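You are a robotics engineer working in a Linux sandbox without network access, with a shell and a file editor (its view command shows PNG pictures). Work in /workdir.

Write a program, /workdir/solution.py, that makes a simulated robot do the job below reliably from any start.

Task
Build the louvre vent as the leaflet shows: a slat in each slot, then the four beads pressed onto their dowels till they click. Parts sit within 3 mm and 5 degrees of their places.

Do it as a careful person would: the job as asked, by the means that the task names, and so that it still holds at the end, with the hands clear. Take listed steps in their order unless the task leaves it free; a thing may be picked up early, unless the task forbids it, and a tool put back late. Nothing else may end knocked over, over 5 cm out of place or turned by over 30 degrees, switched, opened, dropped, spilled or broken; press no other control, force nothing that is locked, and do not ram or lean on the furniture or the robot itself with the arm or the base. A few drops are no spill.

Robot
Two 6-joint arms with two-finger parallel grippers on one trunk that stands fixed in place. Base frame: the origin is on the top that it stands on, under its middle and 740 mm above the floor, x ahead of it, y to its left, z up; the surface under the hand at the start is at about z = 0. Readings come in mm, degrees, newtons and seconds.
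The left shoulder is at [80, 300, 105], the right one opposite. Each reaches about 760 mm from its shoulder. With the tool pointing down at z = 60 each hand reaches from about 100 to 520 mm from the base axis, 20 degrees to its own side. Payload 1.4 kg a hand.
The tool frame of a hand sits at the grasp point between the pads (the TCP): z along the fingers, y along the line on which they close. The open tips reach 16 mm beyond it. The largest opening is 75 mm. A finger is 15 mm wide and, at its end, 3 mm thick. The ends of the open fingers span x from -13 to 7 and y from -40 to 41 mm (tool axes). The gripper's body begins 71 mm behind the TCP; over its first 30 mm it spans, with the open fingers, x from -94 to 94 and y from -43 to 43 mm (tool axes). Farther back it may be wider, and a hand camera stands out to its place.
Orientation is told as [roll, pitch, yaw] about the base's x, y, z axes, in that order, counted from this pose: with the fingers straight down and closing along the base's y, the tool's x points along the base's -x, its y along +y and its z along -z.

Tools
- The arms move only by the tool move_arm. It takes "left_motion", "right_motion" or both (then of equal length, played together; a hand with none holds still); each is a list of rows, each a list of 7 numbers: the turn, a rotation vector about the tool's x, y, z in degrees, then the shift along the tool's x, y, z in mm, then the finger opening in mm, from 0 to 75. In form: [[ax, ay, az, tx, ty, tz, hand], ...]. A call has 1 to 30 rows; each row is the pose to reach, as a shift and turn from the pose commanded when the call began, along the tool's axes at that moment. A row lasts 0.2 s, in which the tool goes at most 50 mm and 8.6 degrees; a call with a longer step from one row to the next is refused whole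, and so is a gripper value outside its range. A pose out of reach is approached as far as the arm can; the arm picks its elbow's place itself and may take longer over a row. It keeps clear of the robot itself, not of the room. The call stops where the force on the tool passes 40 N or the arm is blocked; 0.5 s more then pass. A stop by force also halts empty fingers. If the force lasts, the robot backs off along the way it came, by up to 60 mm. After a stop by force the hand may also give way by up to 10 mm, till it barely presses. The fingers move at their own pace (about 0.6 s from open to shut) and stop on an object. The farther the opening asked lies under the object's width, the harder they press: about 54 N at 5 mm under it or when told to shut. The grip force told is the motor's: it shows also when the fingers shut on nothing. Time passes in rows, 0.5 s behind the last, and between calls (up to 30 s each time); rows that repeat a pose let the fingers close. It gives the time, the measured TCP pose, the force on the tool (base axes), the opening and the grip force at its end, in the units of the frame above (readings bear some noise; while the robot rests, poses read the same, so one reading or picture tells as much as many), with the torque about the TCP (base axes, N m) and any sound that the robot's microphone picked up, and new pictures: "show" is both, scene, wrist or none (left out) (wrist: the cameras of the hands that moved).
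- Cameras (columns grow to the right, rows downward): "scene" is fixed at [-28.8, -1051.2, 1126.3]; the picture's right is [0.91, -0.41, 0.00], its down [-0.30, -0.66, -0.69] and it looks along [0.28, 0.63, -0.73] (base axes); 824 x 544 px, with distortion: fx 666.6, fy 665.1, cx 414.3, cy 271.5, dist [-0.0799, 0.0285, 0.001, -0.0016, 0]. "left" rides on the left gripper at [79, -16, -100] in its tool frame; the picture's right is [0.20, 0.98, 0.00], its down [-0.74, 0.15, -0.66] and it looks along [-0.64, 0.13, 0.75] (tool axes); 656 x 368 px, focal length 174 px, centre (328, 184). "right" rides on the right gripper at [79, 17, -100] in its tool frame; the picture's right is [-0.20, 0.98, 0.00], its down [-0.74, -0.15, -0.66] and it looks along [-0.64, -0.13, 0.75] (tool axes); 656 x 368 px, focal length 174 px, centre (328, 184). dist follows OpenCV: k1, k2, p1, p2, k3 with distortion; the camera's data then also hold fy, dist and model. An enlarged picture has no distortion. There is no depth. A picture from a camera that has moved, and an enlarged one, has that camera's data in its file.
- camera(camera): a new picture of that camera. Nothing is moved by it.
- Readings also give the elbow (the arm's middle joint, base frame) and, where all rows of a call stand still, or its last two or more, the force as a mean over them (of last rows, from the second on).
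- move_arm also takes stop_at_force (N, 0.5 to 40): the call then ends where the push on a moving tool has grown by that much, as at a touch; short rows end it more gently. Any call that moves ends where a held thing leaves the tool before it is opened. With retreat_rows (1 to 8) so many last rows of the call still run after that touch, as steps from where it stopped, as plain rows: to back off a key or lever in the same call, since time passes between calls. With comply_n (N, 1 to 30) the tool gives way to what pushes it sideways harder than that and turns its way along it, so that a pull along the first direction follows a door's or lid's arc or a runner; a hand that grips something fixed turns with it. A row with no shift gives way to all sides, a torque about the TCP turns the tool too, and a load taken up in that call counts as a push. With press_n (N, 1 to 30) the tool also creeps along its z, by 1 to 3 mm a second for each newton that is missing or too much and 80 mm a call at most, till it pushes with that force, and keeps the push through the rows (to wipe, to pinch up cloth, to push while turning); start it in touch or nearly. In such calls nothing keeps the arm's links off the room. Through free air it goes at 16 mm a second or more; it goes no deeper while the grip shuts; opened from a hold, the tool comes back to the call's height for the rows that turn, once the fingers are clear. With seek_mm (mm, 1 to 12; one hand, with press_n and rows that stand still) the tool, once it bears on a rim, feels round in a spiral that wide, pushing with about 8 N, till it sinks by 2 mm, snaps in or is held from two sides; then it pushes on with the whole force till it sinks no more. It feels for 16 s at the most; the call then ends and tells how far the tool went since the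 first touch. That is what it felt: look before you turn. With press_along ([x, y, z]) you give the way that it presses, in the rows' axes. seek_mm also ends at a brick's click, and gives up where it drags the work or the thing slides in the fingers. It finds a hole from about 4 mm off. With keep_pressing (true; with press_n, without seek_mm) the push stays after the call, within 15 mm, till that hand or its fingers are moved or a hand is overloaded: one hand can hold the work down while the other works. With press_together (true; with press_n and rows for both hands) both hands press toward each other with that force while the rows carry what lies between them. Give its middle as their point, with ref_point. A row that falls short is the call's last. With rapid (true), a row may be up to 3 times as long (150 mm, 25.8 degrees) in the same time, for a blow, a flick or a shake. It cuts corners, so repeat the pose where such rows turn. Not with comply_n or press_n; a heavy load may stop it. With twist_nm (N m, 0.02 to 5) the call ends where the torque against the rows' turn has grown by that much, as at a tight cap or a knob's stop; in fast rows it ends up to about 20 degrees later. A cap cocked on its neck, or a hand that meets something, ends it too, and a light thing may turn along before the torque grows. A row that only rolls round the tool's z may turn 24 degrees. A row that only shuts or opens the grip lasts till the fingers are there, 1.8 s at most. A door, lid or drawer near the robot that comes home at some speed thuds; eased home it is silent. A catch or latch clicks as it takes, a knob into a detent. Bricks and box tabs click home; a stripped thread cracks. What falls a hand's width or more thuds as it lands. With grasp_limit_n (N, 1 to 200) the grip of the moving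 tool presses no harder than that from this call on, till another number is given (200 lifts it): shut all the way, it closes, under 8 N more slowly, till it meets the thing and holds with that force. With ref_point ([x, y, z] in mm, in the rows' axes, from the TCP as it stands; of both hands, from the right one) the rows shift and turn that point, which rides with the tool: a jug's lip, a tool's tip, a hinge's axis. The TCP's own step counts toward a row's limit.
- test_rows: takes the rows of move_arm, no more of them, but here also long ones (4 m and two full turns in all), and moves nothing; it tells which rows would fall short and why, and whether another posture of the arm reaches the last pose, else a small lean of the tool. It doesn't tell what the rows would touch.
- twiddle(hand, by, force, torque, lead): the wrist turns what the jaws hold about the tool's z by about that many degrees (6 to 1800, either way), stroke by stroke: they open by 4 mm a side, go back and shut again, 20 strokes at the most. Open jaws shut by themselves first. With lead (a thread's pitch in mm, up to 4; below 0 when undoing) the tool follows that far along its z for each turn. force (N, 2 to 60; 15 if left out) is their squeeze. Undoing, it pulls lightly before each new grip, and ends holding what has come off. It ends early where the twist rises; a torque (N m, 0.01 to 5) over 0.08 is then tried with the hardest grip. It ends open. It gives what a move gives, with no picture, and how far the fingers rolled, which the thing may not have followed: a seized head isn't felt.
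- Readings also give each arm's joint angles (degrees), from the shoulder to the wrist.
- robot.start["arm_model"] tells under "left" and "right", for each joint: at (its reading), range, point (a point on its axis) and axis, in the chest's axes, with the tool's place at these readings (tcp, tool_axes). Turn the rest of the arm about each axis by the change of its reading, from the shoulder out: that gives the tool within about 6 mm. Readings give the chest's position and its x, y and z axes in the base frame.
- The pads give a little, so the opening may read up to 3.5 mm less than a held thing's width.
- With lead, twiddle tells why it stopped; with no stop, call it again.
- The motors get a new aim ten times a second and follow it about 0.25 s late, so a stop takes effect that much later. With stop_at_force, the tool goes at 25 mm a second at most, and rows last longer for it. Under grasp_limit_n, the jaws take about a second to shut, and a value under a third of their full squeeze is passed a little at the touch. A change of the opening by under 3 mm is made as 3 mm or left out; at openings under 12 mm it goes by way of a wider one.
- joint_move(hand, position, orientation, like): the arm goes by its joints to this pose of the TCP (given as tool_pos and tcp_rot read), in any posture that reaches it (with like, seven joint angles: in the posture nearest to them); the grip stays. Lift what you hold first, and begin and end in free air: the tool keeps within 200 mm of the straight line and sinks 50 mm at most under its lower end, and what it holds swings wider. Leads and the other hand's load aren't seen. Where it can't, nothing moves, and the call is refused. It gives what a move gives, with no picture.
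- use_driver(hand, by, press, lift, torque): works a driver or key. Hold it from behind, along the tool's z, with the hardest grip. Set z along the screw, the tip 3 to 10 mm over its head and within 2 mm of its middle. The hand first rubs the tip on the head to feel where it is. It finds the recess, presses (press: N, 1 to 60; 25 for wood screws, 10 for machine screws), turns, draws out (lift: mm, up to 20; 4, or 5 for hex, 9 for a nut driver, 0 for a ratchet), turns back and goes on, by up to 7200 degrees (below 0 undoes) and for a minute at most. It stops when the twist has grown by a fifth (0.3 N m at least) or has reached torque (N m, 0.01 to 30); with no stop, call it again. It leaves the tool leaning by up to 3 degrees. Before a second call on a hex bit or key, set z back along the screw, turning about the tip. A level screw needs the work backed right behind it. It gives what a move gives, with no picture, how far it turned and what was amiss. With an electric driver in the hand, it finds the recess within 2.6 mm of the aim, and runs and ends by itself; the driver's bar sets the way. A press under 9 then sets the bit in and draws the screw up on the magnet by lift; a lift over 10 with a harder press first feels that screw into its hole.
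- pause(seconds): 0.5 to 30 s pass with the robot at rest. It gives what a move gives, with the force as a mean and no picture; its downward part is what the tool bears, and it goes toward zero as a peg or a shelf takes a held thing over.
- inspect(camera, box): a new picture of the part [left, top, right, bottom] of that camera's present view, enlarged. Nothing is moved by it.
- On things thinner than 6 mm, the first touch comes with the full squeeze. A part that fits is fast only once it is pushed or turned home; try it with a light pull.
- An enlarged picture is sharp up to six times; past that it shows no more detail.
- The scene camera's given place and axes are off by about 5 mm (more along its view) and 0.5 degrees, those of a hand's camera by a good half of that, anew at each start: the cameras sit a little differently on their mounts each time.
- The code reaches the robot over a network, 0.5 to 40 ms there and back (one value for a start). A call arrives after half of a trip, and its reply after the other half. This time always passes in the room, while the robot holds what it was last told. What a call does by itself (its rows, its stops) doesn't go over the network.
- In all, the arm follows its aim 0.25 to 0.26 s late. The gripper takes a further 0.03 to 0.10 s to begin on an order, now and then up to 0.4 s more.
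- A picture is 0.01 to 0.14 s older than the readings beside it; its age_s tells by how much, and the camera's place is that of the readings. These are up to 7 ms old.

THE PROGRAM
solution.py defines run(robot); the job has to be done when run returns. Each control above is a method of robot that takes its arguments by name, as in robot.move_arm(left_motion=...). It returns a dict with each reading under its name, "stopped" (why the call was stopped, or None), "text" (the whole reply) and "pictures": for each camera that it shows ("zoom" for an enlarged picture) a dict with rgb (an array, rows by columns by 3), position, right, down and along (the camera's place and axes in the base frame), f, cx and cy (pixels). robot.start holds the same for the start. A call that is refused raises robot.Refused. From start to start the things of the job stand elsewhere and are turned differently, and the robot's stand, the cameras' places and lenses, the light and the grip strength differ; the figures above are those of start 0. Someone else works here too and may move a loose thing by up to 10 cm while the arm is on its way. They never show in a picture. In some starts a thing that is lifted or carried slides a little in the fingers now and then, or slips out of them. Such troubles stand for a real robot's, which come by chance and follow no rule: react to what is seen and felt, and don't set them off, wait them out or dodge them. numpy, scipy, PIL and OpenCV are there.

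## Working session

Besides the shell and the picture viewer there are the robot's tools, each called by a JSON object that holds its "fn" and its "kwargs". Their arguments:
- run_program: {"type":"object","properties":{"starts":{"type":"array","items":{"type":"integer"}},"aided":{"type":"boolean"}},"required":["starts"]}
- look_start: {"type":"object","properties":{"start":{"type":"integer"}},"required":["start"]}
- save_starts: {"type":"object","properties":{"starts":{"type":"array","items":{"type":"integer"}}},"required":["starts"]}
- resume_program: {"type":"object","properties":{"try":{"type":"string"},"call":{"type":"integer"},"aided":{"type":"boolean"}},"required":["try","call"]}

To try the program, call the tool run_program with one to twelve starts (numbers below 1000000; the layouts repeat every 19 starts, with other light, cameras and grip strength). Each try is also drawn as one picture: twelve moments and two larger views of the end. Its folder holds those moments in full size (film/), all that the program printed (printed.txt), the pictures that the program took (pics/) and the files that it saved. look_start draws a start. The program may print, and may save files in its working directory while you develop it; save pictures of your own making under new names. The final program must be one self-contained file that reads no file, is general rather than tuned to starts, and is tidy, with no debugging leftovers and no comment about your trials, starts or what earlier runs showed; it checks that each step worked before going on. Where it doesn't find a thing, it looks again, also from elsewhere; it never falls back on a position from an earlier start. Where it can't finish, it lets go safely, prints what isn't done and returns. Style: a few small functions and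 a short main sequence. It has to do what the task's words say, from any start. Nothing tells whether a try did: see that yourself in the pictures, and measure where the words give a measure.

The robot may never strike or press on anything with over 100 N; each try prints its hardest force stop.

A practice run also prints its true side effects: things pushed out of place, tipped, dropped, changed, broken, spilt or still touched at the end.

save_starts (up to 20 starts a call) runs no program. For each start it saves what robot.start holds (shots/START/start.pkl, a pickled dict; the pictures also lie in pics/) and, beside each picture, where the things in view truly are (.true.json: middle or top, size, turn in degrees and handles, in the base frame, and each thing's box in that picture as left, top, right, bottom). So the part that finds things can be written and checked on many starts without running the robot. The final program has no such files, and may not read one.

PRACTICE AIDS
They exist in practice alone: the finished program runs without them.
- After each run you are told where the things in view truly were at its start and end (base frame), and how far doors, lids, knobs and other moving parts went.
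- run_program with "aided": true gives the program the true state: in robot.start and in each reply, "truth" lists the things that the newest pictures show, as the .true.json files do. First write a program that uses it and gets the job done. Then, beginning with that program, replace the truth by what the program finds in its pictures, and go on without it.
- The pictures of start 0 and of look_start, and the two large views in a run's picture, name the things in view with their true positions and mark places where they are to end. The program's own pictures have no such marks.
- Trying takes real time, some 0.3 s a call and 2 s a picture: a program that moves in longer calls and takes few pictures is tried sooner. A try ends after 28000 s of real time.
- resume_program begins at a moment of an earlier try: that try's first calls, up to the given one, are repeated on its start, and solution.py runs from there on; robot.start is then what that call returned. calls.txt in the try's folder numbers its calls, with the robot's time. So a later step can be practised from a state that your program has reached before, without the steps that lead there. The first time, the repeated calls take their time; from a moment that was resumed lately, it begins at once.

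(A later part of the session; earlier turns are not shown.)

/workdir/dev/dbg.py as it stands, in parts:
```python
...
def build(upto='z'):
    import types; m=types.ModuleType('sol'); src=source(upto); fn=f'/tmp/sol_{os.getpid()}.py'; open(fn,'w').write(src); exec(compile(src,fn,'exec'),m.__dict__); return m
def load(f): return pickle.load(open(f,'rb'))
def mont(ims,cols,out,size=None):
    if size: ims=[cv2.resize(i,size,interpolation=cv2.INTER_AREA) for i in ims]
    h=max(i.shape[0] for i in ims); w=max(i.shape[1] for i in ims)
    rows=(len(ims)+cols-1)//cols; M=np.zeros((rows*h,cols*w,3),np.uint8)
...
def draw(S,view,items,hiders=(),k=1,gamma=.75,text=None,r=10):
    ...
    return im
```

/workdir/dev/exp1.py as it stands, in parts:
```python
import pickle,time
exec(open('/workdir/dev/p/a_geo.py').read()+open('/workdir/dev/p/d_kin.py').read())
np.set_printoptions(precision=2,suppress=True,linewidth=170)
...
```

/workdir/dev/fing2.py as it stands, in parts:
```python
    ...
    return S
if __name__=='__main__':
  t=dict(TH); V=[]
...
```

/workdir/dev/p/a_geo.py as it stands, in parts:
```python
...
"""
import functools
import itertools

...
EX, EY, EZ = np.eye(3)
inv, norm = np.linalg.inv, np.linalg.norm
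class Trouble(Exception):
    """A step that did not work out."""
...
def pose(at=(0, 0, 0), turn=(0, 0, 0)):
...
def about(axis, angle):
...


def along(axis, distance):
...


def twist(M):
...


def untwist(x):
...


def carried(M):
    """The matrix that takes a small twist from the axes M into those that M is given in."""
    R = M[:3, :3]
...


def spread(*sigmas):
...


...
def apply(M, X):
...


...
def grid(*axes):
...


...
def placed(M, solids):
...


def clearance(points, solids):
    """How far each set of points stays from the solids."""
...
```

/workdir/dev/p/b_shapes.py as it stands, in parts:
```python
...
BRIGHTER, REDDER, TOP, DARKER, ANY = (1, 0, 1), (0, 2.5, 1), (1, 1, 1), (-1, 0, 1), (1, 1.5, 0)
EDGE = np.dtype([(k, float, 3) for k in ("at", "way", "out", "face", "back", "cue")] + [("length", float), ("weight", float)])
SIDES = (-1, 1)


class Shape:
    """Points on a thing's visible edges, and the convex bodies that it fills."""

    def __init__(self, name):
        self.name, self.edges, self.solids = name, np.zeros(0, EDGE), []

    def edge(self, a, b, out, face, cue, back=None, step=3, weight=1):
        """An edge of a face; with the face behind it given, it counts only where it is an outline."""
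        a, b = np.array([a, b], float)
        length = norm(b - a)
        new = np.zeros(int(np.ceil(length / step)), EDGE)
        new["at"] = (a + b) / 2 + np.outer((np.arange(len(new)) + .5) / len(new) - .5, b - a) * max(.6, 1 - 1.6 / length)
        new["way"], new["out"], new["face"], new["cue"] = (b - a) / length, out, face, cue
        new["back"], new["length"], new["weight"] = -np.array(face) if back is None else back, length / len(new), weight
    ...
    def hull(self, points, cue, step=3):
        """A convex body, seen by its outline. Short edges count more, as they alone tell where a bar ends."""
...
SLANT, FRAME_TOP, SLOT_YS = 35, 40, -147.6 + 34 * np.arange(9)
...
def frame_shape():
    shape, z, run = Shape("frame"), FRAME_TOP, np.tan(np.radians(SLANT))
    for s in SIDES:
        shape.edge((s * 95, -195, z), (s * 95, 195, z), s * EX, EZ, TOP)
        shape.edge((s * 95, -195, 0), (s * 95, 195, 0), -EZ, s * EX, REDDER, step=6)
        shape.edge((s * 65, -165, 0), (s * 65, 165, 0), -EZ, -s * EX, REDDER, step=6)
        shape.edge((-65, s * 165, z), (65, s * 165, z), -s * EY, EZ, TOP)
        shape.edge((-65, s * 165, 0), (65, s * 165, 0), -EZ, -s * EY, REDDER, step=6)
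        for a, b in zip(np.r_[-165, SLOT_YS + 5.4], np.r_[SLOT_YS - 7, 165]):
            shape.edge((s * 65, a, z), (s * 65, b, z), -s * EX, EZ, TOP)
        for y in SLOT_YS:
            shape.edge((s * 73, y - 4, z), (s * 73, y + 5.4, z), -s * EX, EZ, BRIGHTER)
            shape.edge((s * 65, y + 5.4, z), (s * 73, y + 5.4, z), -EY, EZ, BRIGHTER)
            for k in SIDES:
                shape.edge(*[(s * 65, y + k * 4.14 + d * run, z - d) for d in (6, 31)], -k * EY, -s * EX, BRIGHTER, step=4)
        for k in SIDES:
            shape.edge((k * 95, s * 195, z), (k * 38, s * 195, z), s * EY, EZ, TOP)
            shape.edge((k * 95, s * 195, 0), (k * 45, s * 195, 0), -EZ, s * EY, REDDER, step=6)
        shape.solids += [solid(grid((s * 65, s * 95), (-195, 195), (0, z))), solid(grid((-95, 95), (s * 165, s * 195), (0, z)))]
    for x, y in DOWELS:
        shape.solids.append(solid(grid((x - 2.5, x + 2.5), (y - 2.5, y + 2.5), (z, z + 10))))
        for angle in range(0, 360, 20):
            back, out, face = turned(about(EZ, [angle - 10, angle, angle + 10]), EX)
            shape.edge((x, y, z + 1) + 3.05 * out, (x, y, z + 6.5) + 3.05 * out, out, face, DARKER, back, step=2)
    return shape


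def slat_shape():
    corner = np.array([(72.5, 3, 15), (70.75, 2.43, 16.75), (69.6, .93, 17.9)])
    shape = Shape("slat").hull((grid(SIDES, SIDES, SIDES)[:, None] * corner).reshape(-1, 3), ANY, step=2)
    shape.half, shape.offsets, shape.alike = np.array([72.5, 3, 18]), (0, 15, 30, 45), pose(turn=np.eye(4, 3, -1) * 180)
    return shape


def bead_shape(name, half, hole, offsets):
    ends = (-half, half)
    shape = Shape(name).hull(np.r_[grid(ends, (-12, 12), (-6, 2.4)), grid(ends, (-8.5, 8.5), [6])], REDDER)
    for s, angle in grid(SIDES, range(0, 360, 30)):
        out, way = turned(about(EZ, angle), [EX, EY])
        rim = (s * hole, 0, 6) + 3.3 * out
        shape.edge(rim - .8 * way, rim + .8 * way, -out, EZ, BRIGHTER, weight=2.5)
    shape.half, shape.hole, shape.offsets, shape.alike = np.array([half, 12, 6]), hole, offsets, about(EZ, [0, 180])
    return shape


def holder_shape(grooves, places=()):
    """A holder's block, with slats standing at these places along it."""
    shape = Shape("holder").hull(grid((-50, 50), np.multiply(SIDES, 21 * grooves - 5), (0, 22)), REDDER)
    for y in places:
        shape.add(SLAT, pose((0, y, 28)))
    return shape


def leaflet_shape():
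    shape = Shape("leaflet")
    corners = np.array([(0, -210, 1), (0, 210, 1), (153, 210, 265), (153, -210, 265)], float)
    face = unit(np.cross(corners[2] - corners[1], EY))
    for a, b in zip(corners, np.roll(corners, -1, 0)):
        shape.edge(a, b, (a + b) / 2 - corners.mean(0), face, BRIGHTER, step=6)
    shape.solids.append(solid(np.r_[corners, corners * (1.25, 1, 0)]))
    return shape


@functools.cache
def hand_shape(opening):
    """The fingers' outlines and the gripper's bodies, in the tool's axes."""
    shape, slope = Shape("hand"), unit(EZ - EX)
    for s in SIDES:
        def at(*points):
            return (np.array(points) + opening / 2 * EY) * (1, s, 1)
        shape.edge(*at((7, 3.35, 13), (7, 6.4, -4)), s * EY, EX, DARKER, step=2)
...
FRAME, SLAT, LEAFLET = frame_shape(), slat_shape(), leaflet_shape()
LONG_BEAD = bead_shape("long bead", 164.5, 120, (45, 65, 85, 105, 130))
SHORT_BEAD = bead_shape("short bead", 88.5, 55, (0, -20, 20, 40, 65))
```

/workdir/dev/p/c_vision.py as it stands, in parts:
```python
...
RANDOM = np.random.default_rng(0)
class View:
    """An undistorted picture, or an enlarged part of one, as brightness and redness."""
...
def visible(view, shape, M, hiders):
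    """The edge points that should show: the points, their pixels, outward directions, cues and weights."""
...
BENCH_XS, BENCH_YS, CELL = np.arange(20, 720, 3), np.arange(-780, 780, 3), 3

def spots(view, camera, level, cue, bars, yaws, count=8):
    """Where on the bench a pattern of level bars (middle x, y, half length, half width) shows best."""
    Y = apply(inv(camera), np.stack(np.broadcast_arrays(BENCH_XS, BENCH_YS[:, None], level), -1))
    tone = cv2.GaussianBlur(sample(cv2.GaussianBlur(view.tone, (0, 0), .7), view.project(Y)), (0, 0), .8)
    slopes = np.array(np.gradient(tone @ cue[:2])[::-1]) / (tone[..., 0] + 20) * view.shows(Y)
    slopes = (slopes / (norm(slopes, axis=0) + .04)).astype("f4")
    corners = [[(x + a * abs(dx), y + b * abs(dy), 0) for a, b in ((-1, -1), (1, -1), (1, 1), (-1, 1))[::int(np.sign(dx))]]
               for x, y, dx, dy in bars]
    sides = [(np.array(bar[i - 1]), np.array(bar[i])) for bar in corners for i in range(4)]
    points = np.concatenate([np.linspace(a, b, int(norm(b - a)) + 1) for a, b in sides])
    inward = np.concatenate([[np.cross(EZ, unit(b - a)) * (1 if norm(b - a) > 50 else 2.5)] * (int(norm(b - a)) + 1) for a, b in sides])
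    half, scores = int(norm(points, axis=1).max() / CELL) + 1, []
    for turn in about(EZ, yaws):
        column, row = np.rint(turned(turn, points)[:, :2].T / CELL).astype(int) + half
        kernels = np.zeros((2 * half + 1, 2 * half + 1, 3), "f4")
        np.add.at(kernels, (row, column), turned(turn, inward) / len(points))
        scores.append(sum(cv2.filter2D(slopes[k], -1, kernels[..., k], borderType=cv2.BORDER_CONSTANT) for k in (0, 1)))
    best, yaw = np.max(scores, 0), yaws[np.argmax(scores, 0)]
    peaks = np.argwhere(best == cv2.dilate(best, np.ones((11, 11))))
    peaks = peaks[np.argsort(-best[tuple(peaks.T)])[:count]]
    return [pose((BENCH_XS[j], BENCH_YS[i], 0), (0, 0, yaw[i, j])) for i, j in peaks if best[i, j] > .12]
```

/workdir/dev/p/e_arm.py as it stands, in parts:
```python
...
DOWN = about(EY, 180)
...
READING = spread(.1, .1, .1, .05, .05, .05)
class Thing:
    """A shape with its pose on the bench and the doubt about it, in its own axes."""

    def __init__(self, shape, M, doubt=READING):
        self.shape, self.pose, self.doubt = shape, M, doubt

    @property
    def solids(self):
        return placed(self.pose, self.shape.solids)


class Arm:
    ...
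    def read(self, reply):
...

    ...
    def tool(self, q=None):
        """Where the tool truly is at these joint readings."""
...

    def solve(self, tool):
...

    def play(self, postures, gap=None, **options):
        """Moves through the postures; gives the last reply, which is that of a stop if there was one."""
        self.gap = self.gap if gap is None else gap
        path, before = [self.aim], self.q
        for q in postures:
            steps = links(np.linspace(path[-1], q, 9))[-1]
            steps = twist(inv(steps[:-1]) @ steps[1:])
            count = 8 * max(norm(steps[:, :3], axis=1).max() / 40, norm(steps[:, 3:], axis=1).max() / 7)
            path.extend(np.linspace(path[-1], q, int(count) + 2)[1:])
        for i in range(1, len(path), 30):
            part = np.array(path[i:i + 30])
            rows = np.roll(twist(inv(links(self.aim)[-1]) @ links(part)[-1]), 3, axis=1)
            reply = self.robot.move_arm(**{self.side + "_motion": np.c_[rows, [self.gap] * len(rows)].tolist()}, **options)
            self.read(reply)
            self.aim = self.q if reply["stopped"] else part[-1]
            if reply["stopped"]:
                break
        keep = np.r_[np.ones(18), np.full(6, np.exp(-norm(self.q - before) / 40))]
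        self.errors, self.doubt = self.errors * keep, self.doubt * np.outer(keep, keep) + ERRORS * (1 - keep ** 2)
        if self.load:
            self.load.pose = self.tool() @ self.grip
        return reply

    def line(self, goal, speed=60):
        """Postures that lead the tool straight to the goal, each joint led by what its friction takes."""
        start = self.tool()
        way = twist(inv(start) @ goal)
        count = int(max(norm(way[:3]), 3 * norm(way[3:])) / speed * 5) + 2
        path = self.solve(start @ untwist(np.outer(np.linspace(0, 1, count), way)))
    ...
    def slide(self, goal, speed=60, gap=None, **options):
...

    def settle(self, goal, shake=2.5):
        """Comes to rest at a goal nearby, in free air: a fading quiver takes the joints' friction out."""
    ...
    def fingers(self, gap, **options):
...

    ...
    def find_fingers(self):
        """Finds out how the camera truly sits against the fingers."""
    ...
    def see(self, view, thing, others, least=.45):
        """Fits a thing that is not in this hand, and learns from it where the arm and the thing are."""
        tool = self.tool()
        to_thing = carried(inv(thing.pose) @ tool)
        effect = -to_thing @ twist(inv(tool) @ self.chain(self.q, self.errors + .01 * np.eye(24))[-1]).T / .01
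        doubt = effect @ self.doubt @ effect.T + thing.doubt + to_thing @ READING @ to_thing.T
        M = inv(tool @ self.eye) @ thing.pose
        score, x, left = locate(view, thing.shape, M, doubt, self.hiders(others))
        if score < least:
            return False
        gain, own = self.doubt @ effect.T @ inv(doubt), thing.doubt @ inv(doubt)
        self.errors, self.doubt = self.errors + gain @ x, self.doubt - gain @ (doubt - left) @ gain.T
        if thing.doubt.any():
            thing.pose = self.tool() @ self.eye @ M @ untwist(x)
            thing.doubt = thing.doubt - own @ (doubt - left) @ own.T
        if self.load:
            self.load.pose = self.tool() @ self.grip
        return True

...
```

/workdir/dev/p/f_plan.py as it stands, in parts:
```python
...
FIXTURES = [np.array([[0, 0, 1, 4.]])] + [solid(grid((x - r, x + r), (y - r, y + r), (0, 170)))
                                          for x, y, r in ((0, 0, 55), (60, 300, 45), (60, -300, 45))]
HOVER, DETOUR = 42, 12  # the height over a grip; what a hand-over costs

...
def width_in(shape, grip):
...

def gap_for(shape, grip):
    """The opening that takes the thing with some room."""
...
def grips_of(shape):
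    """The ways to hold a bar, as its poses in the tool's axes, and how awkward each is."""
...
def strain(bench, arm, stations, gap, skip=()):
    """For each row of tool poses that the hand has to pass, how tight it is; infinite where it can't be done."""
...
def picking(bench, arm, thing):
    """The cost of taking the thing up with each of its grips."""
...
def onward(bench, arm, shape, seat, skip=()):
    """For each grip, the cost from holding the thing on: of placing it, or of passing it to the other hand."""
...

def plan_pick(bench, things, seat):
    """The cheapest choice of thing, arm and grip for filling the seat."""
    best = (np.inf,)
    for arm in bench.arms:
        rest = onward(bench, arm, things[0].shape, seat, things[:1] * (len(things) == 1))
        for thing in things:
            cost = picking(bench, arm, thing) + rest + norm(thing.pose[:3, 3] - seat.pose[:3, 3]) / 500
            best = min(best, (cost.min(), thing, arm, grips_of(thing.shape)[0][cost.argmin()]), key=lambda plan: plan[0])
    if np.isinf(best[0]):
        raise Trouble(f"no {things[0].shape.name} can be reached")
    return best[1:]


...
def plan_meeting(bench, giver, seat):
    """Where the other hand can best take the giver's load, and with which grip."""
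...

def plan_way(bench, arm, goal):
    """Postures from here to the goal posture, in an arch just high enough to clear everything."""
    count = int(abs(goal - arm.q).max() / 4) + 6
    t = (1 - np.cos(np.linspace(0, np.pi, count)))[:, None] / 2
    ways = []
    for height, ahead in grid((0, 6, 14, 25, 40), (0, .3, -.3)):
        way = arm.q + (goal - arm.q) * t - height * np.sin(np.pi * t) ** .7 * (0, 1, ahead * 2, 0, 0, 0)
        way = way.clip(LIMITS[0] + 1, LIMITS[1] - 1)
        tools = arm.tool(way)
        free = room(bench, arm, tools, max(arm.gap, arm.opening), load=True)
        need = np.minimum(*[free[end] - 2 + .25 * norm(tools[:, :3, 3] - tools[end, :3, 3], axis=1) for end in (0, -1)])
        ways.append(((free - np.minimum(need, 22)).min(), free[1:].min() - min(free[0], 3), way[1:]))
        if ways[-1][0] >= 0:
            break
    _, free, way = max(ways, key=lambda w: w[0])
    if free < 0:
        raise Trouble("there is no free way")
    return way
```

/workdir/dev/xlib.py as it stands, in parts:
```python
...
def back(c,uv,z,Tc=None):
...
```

```bash
cd /workdir/dev && python3 - <<'E'
import re
def sub(f,a,b,n=1):
    s=open(f).read(); assert a in s,(f,a); open(f,'w').write(s.replace(a,b,n))
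sub('p/a_geo.py','import functools\n','import collections\nimport copy\nimport functools\n')
sub('p/b_shapes.py','''    """Points on a thing's visible edges, and the convex bodies that it fills."""

    def __init__(self, name):
        self.name, self.edges, self.solids = name, np.zeros(0, EDGE), []
''','''    """Points on a thing's visible edges, the convex bodies that it fills, and the patterns that it makes from above."""

    def __init__(self, name, *patterns):
        self.name, self.patterns, self.edges, self.solids = name, patterns, np.zeros(0, EDGE), []
''')
sub('p/b_shapes.py','SIDES = (-1, 1)\n','''SIDES = (-1, 1)
# A shape's pose as it rests on the bench, and the level bars that it then shows: middle x, y, half length, half width.
Pattern = collections.namedtuple("Pattern", "rest level cue bars")
''')
sub('p/b_shapes.py','''    shape, z, run = Shape("frame"), FRAME_TOP, np.tan(np.radians(SLANT))
''','''    z, run = FRAME_TOP, np.tan(np.radians(SLANT))
    shape = Shape("frame", Pattern(pose(), z, TOP, [(0, 0, 95, 195), (0, 0, -65, 165)]))
''')
sub('p/b_shapes.py','''    shape = Shape("slat").hull((grid''','''    shape = Shape("slat", Pattern(pose((0, 0, 3), (90, 0, 0)), 4, TOP, [(0, 0, 72, 18)]))
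    shape.hull((grid''')
sub('p/b_shapes.py','''    shape = Shape(name).hull(np.r_''','''    shape = Shape(name, Pattern(pose((0, 0, 6)), 7, REDDER, [(0, 0, half, 12)]))
    shape.hull(np.r_''')
sub('p/b_shapes.py','''def holder_shape(grooves, places=()):
    """A holder's block, with slats standing at these places along it."""
    shape = Shape("holder").hull(grid((-50, 50), np.multiply(SIDES, 21 * grooves - 5), (0, 22)), REDDER)
''','''@functools.cache
def holder_shape(half, places):
    """A holder's block, with slats standing at these places along it."""
    patterns = Pattern(pose(), 46, TOP, [(0, y, 72, 3) for y in places]), Pattern(pose(), 14, REDDER, [(0, 0, 50, half)])
    shape = Shape("holder", *(pattern for pattern in patterns if pattern.bars))
    shape.hull(grid((-50, 50), (-half, half), (0, 22)), REDDER)
''')
sub('p/b_shapes.py','''Shape("leaflet")''','''Shape("leaflet", Pattern(pose(), 0, BRIGHTER, [(15, 0, 15, 210)]))''')
sub('p/c_vision.py','''def spots(view, camera, level, cue, bars, yaws, count=8):
    """Where on the bench a pattern of level bars (middle x, y, half length, half width) shows best."""
    Y = apply(inv(camera), np.stack(np.broadcast_arrays(BENCH_XS, BENCH_YS[:, None], level), -1))''','''def spots(view, camera, pattern, yaws, count=8):
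    """Where on the bench a pattern shows best."""
    Y = apply(inv(camera), np.stack(np.broadcast_arrays(BENCH_XS, BENCH_YS[:, None], pattern.level), -1))''')
sub('p/c_vision.py','tone @ cue[:2])','tone @ np.array(pattern.cue[:2]))')
sub('p/c_vision.py','for x, y, dx, dy in bars]','for x, y, dx, dy in pattern.bars]')
sub('p/e_arm.py','''    def __init__(self, shape, M, doubt=READING):
        self.shape, self.pose, self.doubt = shape, M, doubt

    @property
    def solids(self):
        return placed(self.pose, self.shape.solids)
''','''    def __init__(self, shape, M=pose(), doubt=READING):
        self.shape, self.pose, self.doubt = shape, M, doubt

    @property
    def solids(self):
        return placed(self.pose, self.shape.solids)

    def parts(self):
        """What can be picked up here."""
        return [self]

    def give(self, part):
        pass


class Holder(Thing):
    def __init__(self, grooves):
        self.half, self.places = 21 * grooves - 5, tuple(42 * np.arange(grooves) - 21 * (grooves - 1))
        super().__init__(holder_shape(self.half, self.places))

    def parts(self):
        return [Thing(SLAT, self.pose @ pose((0, y, 28))) for y in self.places]

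    def give(self, part):
        self.places = tuple(y for y in self.places if abs(y - apply(inv(self.pose), part.pose[:3, 3])[1]) > 21)
        self.shape = holder_shape(self.half, self.places)
''')
sub('p/e_arm.py','''        if score < least:
            return False
''','''        if score < least:
            return 0
''')
sub('p/e_arm.py','''            self.load.pose = self.tool() @ self.grip
        return True

    def see_load(self, view, doubt, others=()):
        """Fits the thing in this hand."""
        score, x, _ = locate(view, self.load.shape, inv(self.eye) @ self.grip, doubt, self.hiders(others))
''','''            self.load.pose = self.tool() @ self.grip
        return score

    def see_load(self, view, others, slip=1):
        """Fits the thing in this hand, which may have slid and turned between the pads."""
        doubt = carried(inv(self.grip)) @ spread(slip, .3, slip, .7, slip, .4) @ carried(inv(self.grip)).T
        score, x, _ = locate(view, self.load.shape, inv(self.eye) @ self.grip, doubt, self.hiders(others))
''')
sub('p/e_arm.py','''        if self.load:
            self.load.pose = self.tool() @ self.grip
        return reply
''','''        if self.load:
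            self.load.pose = self.tool() @ self.grip
            if self.opening < 1.5:
                raise Trouble(f"the {self.load.shape.name} slipped out of the fingers")
        return reply
''')
sub('p/f_plan.py','''def plan_pick(bench, things, seat):
    """The cheapest choice of thing, arm and grip for filling the seat."""
    best = (np.inf,)
    for arm in bench.arms:
        rest = onward(bench, arm, things[0].shape, seat, things[:1] * (len(things) == 1))
        for thing in things:
            cost = picking(bench, arm, thing) + rest + norm(thing.pose[:3, 3] - seat.pose[:3, 3]) / 500
            best = min(best, (cost.min(), thing, arm, grips_of(thing.shape)[0][cost.argmin()]), key=lambda plan: plan[0])
    if np.isinf(best[0]):
        raise Trouble(f"no {things[0].shape.name} can be reached")
    return best[1:]
''','''def plan_pick(bench, arms, sources, seat):
    """The cheapest way to get a part for the seat: the arm, where the part is, the part and the grip."""
    best = (np.inf,)
    for arm in arms:
        rest = onward(bench, arm, seat.shape, seat, sources * (len(sources) == 1))
        for source, part in ((source, part) for source in sources for part in source.parts() if part.shape is seat.shape):
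            cost = picking(bench, arm, part) + rest + norm(part.pose[:3, 3] - seat.pose[:3, 3]) / 500
            best = min(best, (cost.min(), arm, source, part, grips_of(seat.shape)[0][cost.argmin()]), key=lambda plan: plan[0])
    if np.isinf(best[0]):
        raise Trouble(f"no {seat.shape.name} can be reached")
    return best[1:]
''')
sub('p/f_plan.py','HOVER, DETOUR = 42, 12','HOVER, DETOUR = 42, 8')
sub('p/f_plan.py','''def plan_way(''','''def plan_look(bench, arm, point, turn, distance):
    """A pose within reach that points the tool at a place, as near as can be to the wanted turn and distance."""
    changes = RANDOM.normal(size=(800, 4)) * np.linspace(0, 1.5, 800)[:, None]
    tools = pose(point, turn + changes[:, :3] * 30) @ DOWN @ along(EZ, -distance - abs(changes[:, 3]) * 120)
    cost = norm(changes, axis=1) + strain(bench, arm, along(EZ, [0, -25]) @ tools[:, None, :, :][..., ::-1, :, :], 75) + 9 * (tools[:, 2, 3] < 95)
    if np.isinf(cost.min()):
        raise Trouble("there is no place to look from")
    return tools[cost.argmin()]


def plan_way(''')
sub('p/f_plan.py','along(EZ, [0, -25]) @ tools[:, None, :, :][..., ::-1, :, :]','along(EZ, [-25, 0]) @ tools[:, None]')
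E
cat > p/g_bench.py <<'E'


# ---------------------------------------------------------------- getting about and finding things

# Where a part belongs; at what height over that it meets the frame, and at what height it is let go.
Seat = collections.namedtuple("Seat", "shape pose entry release")
LYING = spread(8, 8, .3, .3, .3, 2)


class Bench:
    """The arms and what is known of the things: those in place, those found elsewhere and those to be looked for."""

    def __init__(self, robot):
        self.robot, self.arms = robot, [Arm(robot, "left", 1), Arm(robot, "right", -1)]
        self.frame, self.fixed, self.loose, self.lost = None, [], [], []

    @property
    def things(self):
        return self.fixed + self.loose

    def other(self, arm):
        return self.arms[arm is self.arms[0]]

    def around(self, arm, *skip):
        """All that may hide something from this arm's camera."""
        other = self.other(arm)
        return [t for t in self.things if t not in skip] + [Thing(hand_shape(round(other.opening)), other.tool())]

    def lose(self, thing):
        if thing in self.loose:
            self.loose.remove(thing)
        self.lost.append(thing)


def travel(bench, arm, goal, gap=None):
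    """Goes to a posture or a tool pose through free air."""
    goal = arm.solve(goal) if goal.ndim > 1 else goal
    if abs(goal - arm.aim).max() > 2 and arm.play(plan_way(bench, arm, goal), gap)["stopped"]:
        raise Trouble(f"the {arm.side} arm was stopped on its way")


def park(bench, arm, heading=85):
    travel(bench, arm, np.array([heading * arm.sign, -8, 105, 78, 0, 0]))


def outlooks(bench):
    """Pictures of the bench from ever other sides, each with its camera's pose and the hand that hides part of it."""
    for mover, heading in [(bench.arms[0], 85)] + [(arm, heading) for heading in (50, 10, -30) for arm in bench.arms[::-1]]:
        park(bench, bench.other(mover))
        park(bench, mover, heading)
        view = View(bench.robot.inspect(camera="scene", box=[0, 0, 824, 544])["pictures"]["zoom"])
        yield view, view.camera, []
        for arm in bench.arms:
            if bench.frame and (arm is mover or heading == 85):
                yield arm.view(), arm.tool() @ arm.eye, arm.hiders([])


def vacant(bench, shape, M):
    """Whether no known thing already stands there."""
    points = apply(M, shape.edges["at"][::4] * .8)[:, None]
    return (clearance(points, [s for t in bench.things for s in t.solids] + FIXTURES[1:]) < 0).mean() < .2


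def search(bench, thing, pictures):
    """Looks for a thing that rests on the bench, in one picture after the other till it shows clearly."""
    best, yaws = .55, np.degrees(np.arctan2(thing.pose[1, 0], thing.pose[0, 0])) + np.arange(-90, 90, 2.5)
    for view, camera, hiders in pictures:
        hiders = hiders + placed(inv(camera), [s for t in bench.things for s in t.solids])
        for pattern in thing.shape.patterns:
            to_own = carried(inv(pattern.rest))
            for M in spots(view, camera, pattern, yaws):
                if vacant(bench, thing.shape, M @ pattern.rest):
                    score, x, _ = locate(view, thing.shape, inv(camera) @ M @ pattern.rest, to_own @ spread(3, 3, 3, .4, .4, 1.5) @ to_own.T, hiders)
                    if score > best:
                        best, thing.doubt = score, to_own @ LYING @ to_own.T
                        thing.pose = M @ untwist(inv(to_own) @ x * (1, 1, 0, 0, 0, 1)) @ pattern.rest
        if best > .76:
            break
    return best > .55


def survey(bench):
    """Looks for all lost things."""
    for thing, pictures in zip(list(bench.lost), itertools.tee(outlooks(bench), len(bench.lost))):
        if search(bench, thing, pictures):
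            bench.lost.remove(thing)
            bench.loose.append(thing)


def calibrate(bench, arm, frame):
    """Looks at the frame from several sides, so that the arm learns where it truly is, and which way the slots slant."""
    scores = []
    park(bench, bench.other(arm))
    for turn in itertools.islice(itertools.cycle([(0, 0, 0), (30, 0, 0), (0, -15, -70 * arm.sign), (-20, -20, 30 * arm.sign)]), 8):
        travel(bench, arm, plan_look(bench, arm, apply(frame.pose, (0, 50 * arm.sign, FRAME_TOP)), turn, 90), 18)
        view, others = arm.view(), bench.around(arm, frame)
        if not bench.frame:
            frame.pose = max(frame.pose @ about(EZ, [0, 180]), key=lambda M: copy.copy(arm).see(view, Thing(FRAME, M, frame.doubt), others))
        scores.append(arm.see(view, frame, others, least=.55))
        if np.count_nonzero(scores) == 3:
            return
    raise Trouble(f"the {arm.side} hand's camera doesn't make out the frame")


def get_bearings(bench):
    """Finds the frame and the leaflet, calibrates the arms and finds the parts."""
    for arm in bench.arms:
        arm.slide(along(EZ, 15) @ arm.tool(), gap=50)
        park(bench, arm)
        any(arm.find_fingers() for _ in range(2))
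    frame, leaflet = Thing(FRAME), Thing(LEAFLET)
    for thing, pictures in zip((frame, leaflet), itertools.tee(outlooks(bench))):
        if search(bench, thing, pictures):
            bench.fixed.append(thing)
    if frame not in bench.fixed:
        raise Trouble("the frame is not to be seen")
    frame.doubt = 0 * LYING
    for arm in sorted(bench.arms, key=lambda arm: norm(arm.foot - frame.pose)):
        calibrate(bench, arm, frame)
        bench.frame = frame
    bench.lost = [Holder(5), Holder(4)] + [Thing(shape) for shape in (LONG_BEAD, LONG_BEAD, SHORT_BEAD, SHORT_BEAD)]
    survey(bench)
E
cat > p/h_skills.py <<'E'


# ---------------------------------------------------------------- handling parts

def sight(bench, arm, thing):
    if not arm.see(arm.view(), thing, bench.around(arm, thing)):
        raise Trouble(f"the {thing.shape.name} is not where it was")


def close_in(bench, arm, source, part, grip, way):
    """Comes at a part along the way, by sight of what it is in, and shuts the fingers on it."""
    hold = inv(source.pose) @ part.pose @ inv(grip)
    arm.slide(along(way, 24) @ source.pose @ hold, gap=gap_for(part.shape, grip))
    sight(bench, arm, source)
    arm.settle(along(way, 20) @ source.pose @ hold)
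    if arm.slide(source.pose @ hold, 25, stop_at_force=20)["stopped"]:
        raise Trouble(f"the fingers met something at the {part.shape.name}")
    arm.settle(source.pose @ hold, 1.5)
    arm.fingers(0)
    if not -4.5 < arm.opening - width_in(part.shape, grip) < 2.5:
        raise Trouble(f"the fingers didn't get hold of the {part.shape.name}")
    part.pose = arm.tool() @ grip
    arm.load, arm.grip = part, grip


def inspect_load(bench, arm):
    if not any(arm.see_load(arm.view(), bench.around(arm, arm.load), slip) for slip in (3, 8)):
        raise Trouble(f"the {arm.load.shape.name} doesn't show in the hand")


def take(bench, sources, seat):
    """Picks up a part for the seat, and gives the arm that holds it."""
    arm, source, part, grip = plan_pick(bench, bench.arms, sources, seat)
    park(bench, bench.other(arm))
    travel(bench, arm, along(EZ, HOVER + 15) @ part.pose @ inv(grip), gap_for(part.shape, grip))
    try:
        sight(bench, arm, source)
        arm, source, part, grip = plan_pick(bench, [arm], [source], seat)
        travel(bench, arm, along(EZ, HOVER) @ part.pose @ inv(grip))
        close_in(bench, arm, source, part, grip, EZ)
    except Trouble:
        bench.lose(source)
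        raise
    source.give(part)
    bench.loose += [part] * (part is not source)
    arm.slide(along(EZ, HOVER + 8) @ arm.tool())
    inspect_load(bench, arm)
    return arm


def let_go(arm, back):
    """Opens the fingers and draws them back."""
    gap, arm.load = gap_for(arm.load.shape, arm.grip), None
    arm.fingers(gap)
    arm.slide(along(back, 35) @ arm.tool())


def hand_over(bench, giver, seat):
    """Passes the load to the other hand, and gives that arm."""
    taker, part = bench.other(giver), giver.load
    meeting, grip = plan_meeting(bench, giver, seat)
    travel(bench, giver, meeting @ inv(giver.grip))
    inspect_load(bench, giver)
    travel(bench, taker, part.pose @ inv(grip) @ along(EZ, -HOVER - 10), gap_for(part.shape, grip))
    part.doubt = spread(4, 4, 4, 2, 2, 2)
    sight(bench, taker, part)
    close_in(bench, taker, part, part, grip, -(part.pose @ inv(grip))[:3, 2])
    let_go(giver, -giver.tool()[:3, 2])
    park(bench, giver)
    inspect_load(bench, taker)
    return taker


def misfit(seat, M):
    """How far the part's lower ends are beside their places, and how high each is."""
    ends = seat.shape.half * [(-.8, 0, -1), (.8, 0, -1)]
    off = apply(inv(seat.pose) @ M, ends) - ends
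    return norm(off[:, :2], axis=1).max(), off[:, 2]


def offer(bench, arm, seat):
    """Lines the load up with its seat by sight, and lowers it in."""
    def tool_at(height):
        return seat.pose @ along(EZ, height) @ inv(arm.grip)
    park(bench, bench.other(arm))
    travel(bench, arm, tool_at(seat.entry + 25))
    for above in 25, 10, 4, 4, 4, 4, 4:
        if above < 25:
            arm.settle(tool_at(seat.entry + above))
        view = arm.view()
        if not (arm.see_load(view, bench.around(arm, arm.load), 1 + above / 10) and arm.see(view, bench.frame, bench.around(arm, bench.frame))):
            raise Trouble(f"the {seat.shape.name} and the frame don't show together")
        beside, heights = misfit(seat, arm.load.pose)
        if beside < .8 and np.ptp(heights) < 1.5 and heights.mean() < seat.entry + 6:
            break
    arm.slide(tool_at(seat.release), 20, stop_at_force=15)
    view = arm.view()
    arm.see_load(view, bench.around(arm, arm.load), 2)
    arm.see(view, bench.frame, bench.around(arm, bench.frame))
    if misfit(seat, arm.load.pose)[1].max() > (seat.entry + seat.release) / 2:
        raise Trouble(f"the {seat.shape.name} didn't go in")
E
cat > hook.py <<'E'
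from dbg import *
import traceback
def hook(S,robot,keep=True):
    """Logs everything to log.txt; keeps each fit in ov/."""
    os.makedirs('ov',exist_ok=True); st=dict(n=0,calls=0,t0=time.time(),pic=0,depth=0); loc=S.locate; V=S.View.__init__; f=open('log.txt','w')
    def log(*a): print(f"c{st['calls']}",' '*st['depth'],*a,file=f,flush=True)
    S.log=log
    def vinit(s,p):
        V(s,p); st['pic']+=1; s.id=st['pic']
        if keep: pickle.dump({k:(cv2.imencode('.png',v)[1] if k=='rgb' else v) for k,v in p.items()},open(f"ov/p{s.id}.pkl",'wb'))
    S.View.__init__=vinit
    def locate(view,shape,M,doubt,hiders):
        s,x,c=out=loc(view,shape,M,doubt,hiders); st['n']+=1; who=sys._getframe(1).f_code.co_name
        if who!='search' or s>.55: log(f"L{st['n']} p{view.id} {who} {shape.name} {s:.2f}",' '.join(f'{v:.1f}' for v in x),*(['@',np.round((view.camera@M)[:2,3])] if who=='search' else []))
        if keep and (who!='search' or s>.55): pickle.dump((view.id,shape.name,getattr(shape,'patterns',None) and [tuple(p) for p in shape.patterns],shape.edges if shape.name in('hand','holder') else None,shape.solids,M,doubt,list(hiders),out),open(f"ov/{st['n']}.pkl",'wb'))
        return out
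    S.locate=locate
    def desc(a):
        if isinstance(a,S.Arm): return a.side
        if isinstance(a,S.Thing): return f'{a.shape.name}@{np.round(a.pose[:3,3]).astype(int).tolist()}'
        if isinstance(a,S.Seat): return f'seat {a.shape.name}@{np.round(a.pose[:3,3]).astype(int).tolist()}'
        if isinstance(a,np.ndarray) and a.shape==(4,4): return str(np.round(S.twist(a)).astype(int).tolist())
        if isinstance(a,np.ndarray) and a.size<8: return str(np.round(a,1).tolist())
        if isinstance(a,tuple): return ' '.join(map(desc,a))
        if isinstance(a,(float,np.floating)): return f'{a:.2f}'
        if isinstance(a,(bool,np.bool_,int,str)): return str(a)
        return ''
    def wrap(name,res):
        fn=getattr(S,name,None)
        if not fn: return
        def g(*a,**k):
            if not res: log('>',name,*filter(None,map(desc,a)),f't{time.time()-st["t0"]:.0f}'); st['depth']+=1
            try: r=fn(*a,**k)
            except S.Trouble as e:
                if not getattr(e,'told',0): log('!! TROUBLE',name,e); e.told=1
                raise
            finally:
                if not res: st['depth']-=1
            if res: log('=',name,desc(r),*([desc(a[1])] if name=='search' else []))
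            return r
        setattr(S,name,g)
    for n in 'take hand_over offer calibrate survey press fill recover set_aside clear_frame check_seat hunt'.split(): wrap(n,False)
    for n in 'plan_pick plan_meeting misfit search'.split(): wrap(n,True)
    class R:
        start=robot.start; Refused=robot.Refused
        def __getattr__(s,k):
            fn=getattr(robot,k)
            def g(**kw):
                r=fn(**kw); st['calls']+=1; st['last']=r
                if r.get('stopped'): log('STOP',r['stopped'][:160])
                for l in r['text'].split('\n'):
                    if any(w in l.lower() for w in('sound','click','thud','short','reach')): log('TXT',l[:200])
                if k=='move_arm':
                    side='left' if 'left_motion' in kw else 'right'; F=np.array(r[side+'_wrist_force'])
                    if np.linalg.norm(F)>18: log('F',side,F)
                return r
            return g
    return R(),st
E
cat > show.py <<'E'
from dbg import *
S=build('c')
def view(run,i):
    p=load(glob.glob(f'/workdir/runs/{run}*/ov/p{i}.pkl')[0]); return S.View({**p,'rgb':cv2.imdecode(p['rgb'],1)})
def get(run,n):
    i,nm,pat,edges,solids,M,doubt,hid,out=load(glob.glob(f'/workdir/runs/{run}*/ov/{n}.pkl')[0])
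    if edges is None: sh=getattr(S,nm.upper().replace(' ','_'))
    else: sh=S.Shape(nm); sh.edges,sh.solids=edges,solids
    return view(run,i),sh,M,doubt,hid,out
if __name__=='__main__':
    ims=[]; k=float(os.environ.get('K',1)); crop=eval(os.environ.get('C','None'))
    for n in sys.argv[2:]:
        if n[0]=='p': im=draw(S,view(sys.argv[1],n[1:]),[],k=k); s=0
        else:
            its=[get(sys.argv[1],m) for m in n.split('+')]; v,sh,M,doubt,hid,(s,x,c)=its[0]
            im=draw(S,v,[],k=k)
            for (v,sh,M,doubt,hid,(s,x,c)),col in zip(its,[(255,0,255),(0,255,255),(255,255,0)]):
                for u in S.visible(v,sh,M@S.untwist(x*(not os.environ.get('P'))),hid)[1]: cv2.circle(im,(int(u[0]*k*16-8),int(u[1]*k*16-8)),8 if k==1 else 12,col,-1,cv2.LINE_AA,4)
        if crop: im=np.ascontiguousarray(im[int(crop[1]*k):int(crop[3]*k),int(crop[0]*k):int(crop[2]*k)])
        cv2.putText(im,f'{n} {s:.2f}',(4,im.shape[0]-6),0,.5,(255,255,0),1,cv2.LINE_AA); ims.append(im)
    mont(ims,max(1,min(len(ims),1700//ims[0].shape[1])),'a.png')
E
cat > t7.py <<'E'
from dbg import *; import truth; S=build('g'); globals().update({k:v for k,v in S.__dict__.items() if not k.startswith('__')})
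loc=S.locate; best=[0]
def locate(*a):
    o=loc(*a); best.append(o[0]); return o
S.locate=locate
for i in map(int,sys.argv[1:]):
    D=load(f'../runs/009_start{i}/survey.pkl'); v=View(D['full']); T=truth.things(i); t0=time.time()
    class Rb: start=D['start']
    b=Bench(Rb); o=[]
    for n,t in [('frame',Thing(FRAME)),('leaflet',Thing(LEAFLET)),('holder5',Holder(5)),('holder4',Holder(4))]+[(s.name,Thing(s)) for s in(LONG_BEAD,LONG_BEAD,SHORT_BEAD,SHORT_BEAD)]:
        best[:]=[0]; ok=search(b,t,[(v,v.camera,[])]); e=min((t.pose[:2,3]-u[:2] for u in T[n]),key=norm)
        if ok: b.loose.append(t)
        o.append(f'{n[0]+n[-1]} {max(best):.2f}'+(f'({e[0]:.0f},{e[1]:.0f})' if ok else ''))
    print(i,' '.join(o),round(time.time()-t0))
E
export OMP_NUM_THREADS=1; (python3 t7.py 0 1 2 3 4 > /tmp/a.txt 2>&1 &) ; python3 t7.py 5 6 7 8 9 > /tmp/b.txt 2>&1; sleep 8; cat /tmp/a.txt /tmp/b.txt
```

```text
0 fe 0.97(-8,8) lt 0.00 h5 0.92(-12,11) h4 0.67(-13,7) ld 0.91(-13,7) ld 0.91(-13,6) sd 0.89(-14,6) sd 0.85(-13,9) 9
1 fe 0.66(1,8) lt 0.75(6,10) h5 0.90(0,14) h4 0.61(3,7) ld 0.90(4,10) ld 0.86(4,13) sd 0.89(3,7) sd 0.83(4,17) 9
2 fe 0.80(9,4) lt 0.24 h5 0.90(14,16) h4 0.47 ld 0.82(20,12) ld 0.51 sd 0.82(18,6) sd 0.75(20,26) 10
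3 fe 0.34 lt 0.67(25,19) h5 0.57(17,4) h4 0.53 ld 0.83(19,5) ld 0.41 sd 0.34 sd 0.34 8
4 fe 0.82(-2,2) lt 0.23 h5 0.74(42,-721) h4 0.47 ld 0.89(0,-0) ld 0.88(1,-0) sd 0.86(-2,-1) sd 0.79(-0,2) 10
5 fe 0.96(6,5) lt 0.26 h5 0.94(7,10) h4 0.91(5,2) ld 0.90(10,8) ld 0.90(9,8) sd 0.90(7,3) sd 0.84(10,13) 11
6 fe 0.78(2,-6) lt 0.00 h5 0.93(3,-5) h4 0.83(0,-6) ld 0.89(5,-9) ld 0.89(5,-9) sd 0.86(5,-7) sd 0.84(2,-10) 8
7 fe 0.87(10,10) lt 0.00 h5 0.92(8,9) h4 0.90(12,9) ld 0.91(12,9) ld 0.91(12,10) sd 0.88(10,9) sd 0.84(12,9) 9
8 fe 0.96(1,9) lt 0.00 h5 0.93(2,11) h4 0.89(1,9) ld 0.89(4,13) ld 0.79(2,17) sd 0.89(2,10) sd 0.78(4,14) 11
9 fe 0.84(8,4) lt 0.24 h5 0.77(-42,-764) h4 0.54 ld 0.90(11,3) ld 0.81(10,3) sd 0.89(8,7) sd 0.87(13,2) 10
```

```bash
cd /workdir/dev && cat > t8.py <<'E'
from dbg import *; import truth; S=build('g'); globals().update({k:v for k,v in S.__dict__.items() if not k.startswith('__')})
ims=[]
for i in map(int,sys.argv[1:]):
    D=load(f'../runs/009_start{i}/survey.pkl'); v=View(D['full']); T=truth.things(i); P=lambda t:inv(v.camera)@pose([t[0],t[1],0],[0,0,t[2]])
    ims.append(draw(S,v,[(LEAFLET,P(T['leaflet'][0])),(Holder(5).shape,P(T['holder5'][0]))],r=14))
    print([np.round(twist(M)[[0,1,5]]) for M in spots(v,v.camera,LEAFLET.patterns[0],np.arange(-90,90,2.5))],T['leaflet'])
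mont(ims,2,'a.png')
E
python3 t8.py 0 4 9 7
```

```text
[array([ 236., -108.,    0.]), array([ 404., -108.,    0.]), array([ 236., -147.,    0.]), array([239., -48.,   0.]), array([ 236., -192.,    0.]), array([ 404., -153.,    0.]), array([239., -12.,   0.]), array([404.,   0.,   0.])] [(566, -150, 0)]
[array([ 365., -135.,    0.]), array([ 200., -132.,    0.]), array([ 197., -246.,    0.]), array([368., -75.,   0.]), array([ 197., -171.,    0.]), array([ 365., -222.,    0.]), array([ 476., -147.,    0.]), array([365., -48.,   0.])] [(np.float64(520.0584806061668), np.float64(-119.6496483165599), -2.0)]
[array([434., -75.,   0.]), array([266., -75.,   0.]), array([ 266., -117.,    0.]), array([ 434., -162.,    0.]), array([434., -15.,   0.]), array([ 536., -156.,    0.]), array([536., -75.,   0.]), array([ 536., -105.,    0.])] [(np.float64(570.0146212649864), np.float64(-52.675431017979214), 1.0)]
[array([260., -75.,   0.]), array([428., -66.,   0.]), array([ 260., -105.,    0.]), array([428., -27.,   0.]), array([ 428., -144.,    0.]), array([428.,   9.,   0.]), array([ 260., -138.,    0.]), array([260.,  12.,   0.])] [(np.float64(569.0), np.float64(-48.0), 0.0)]
```

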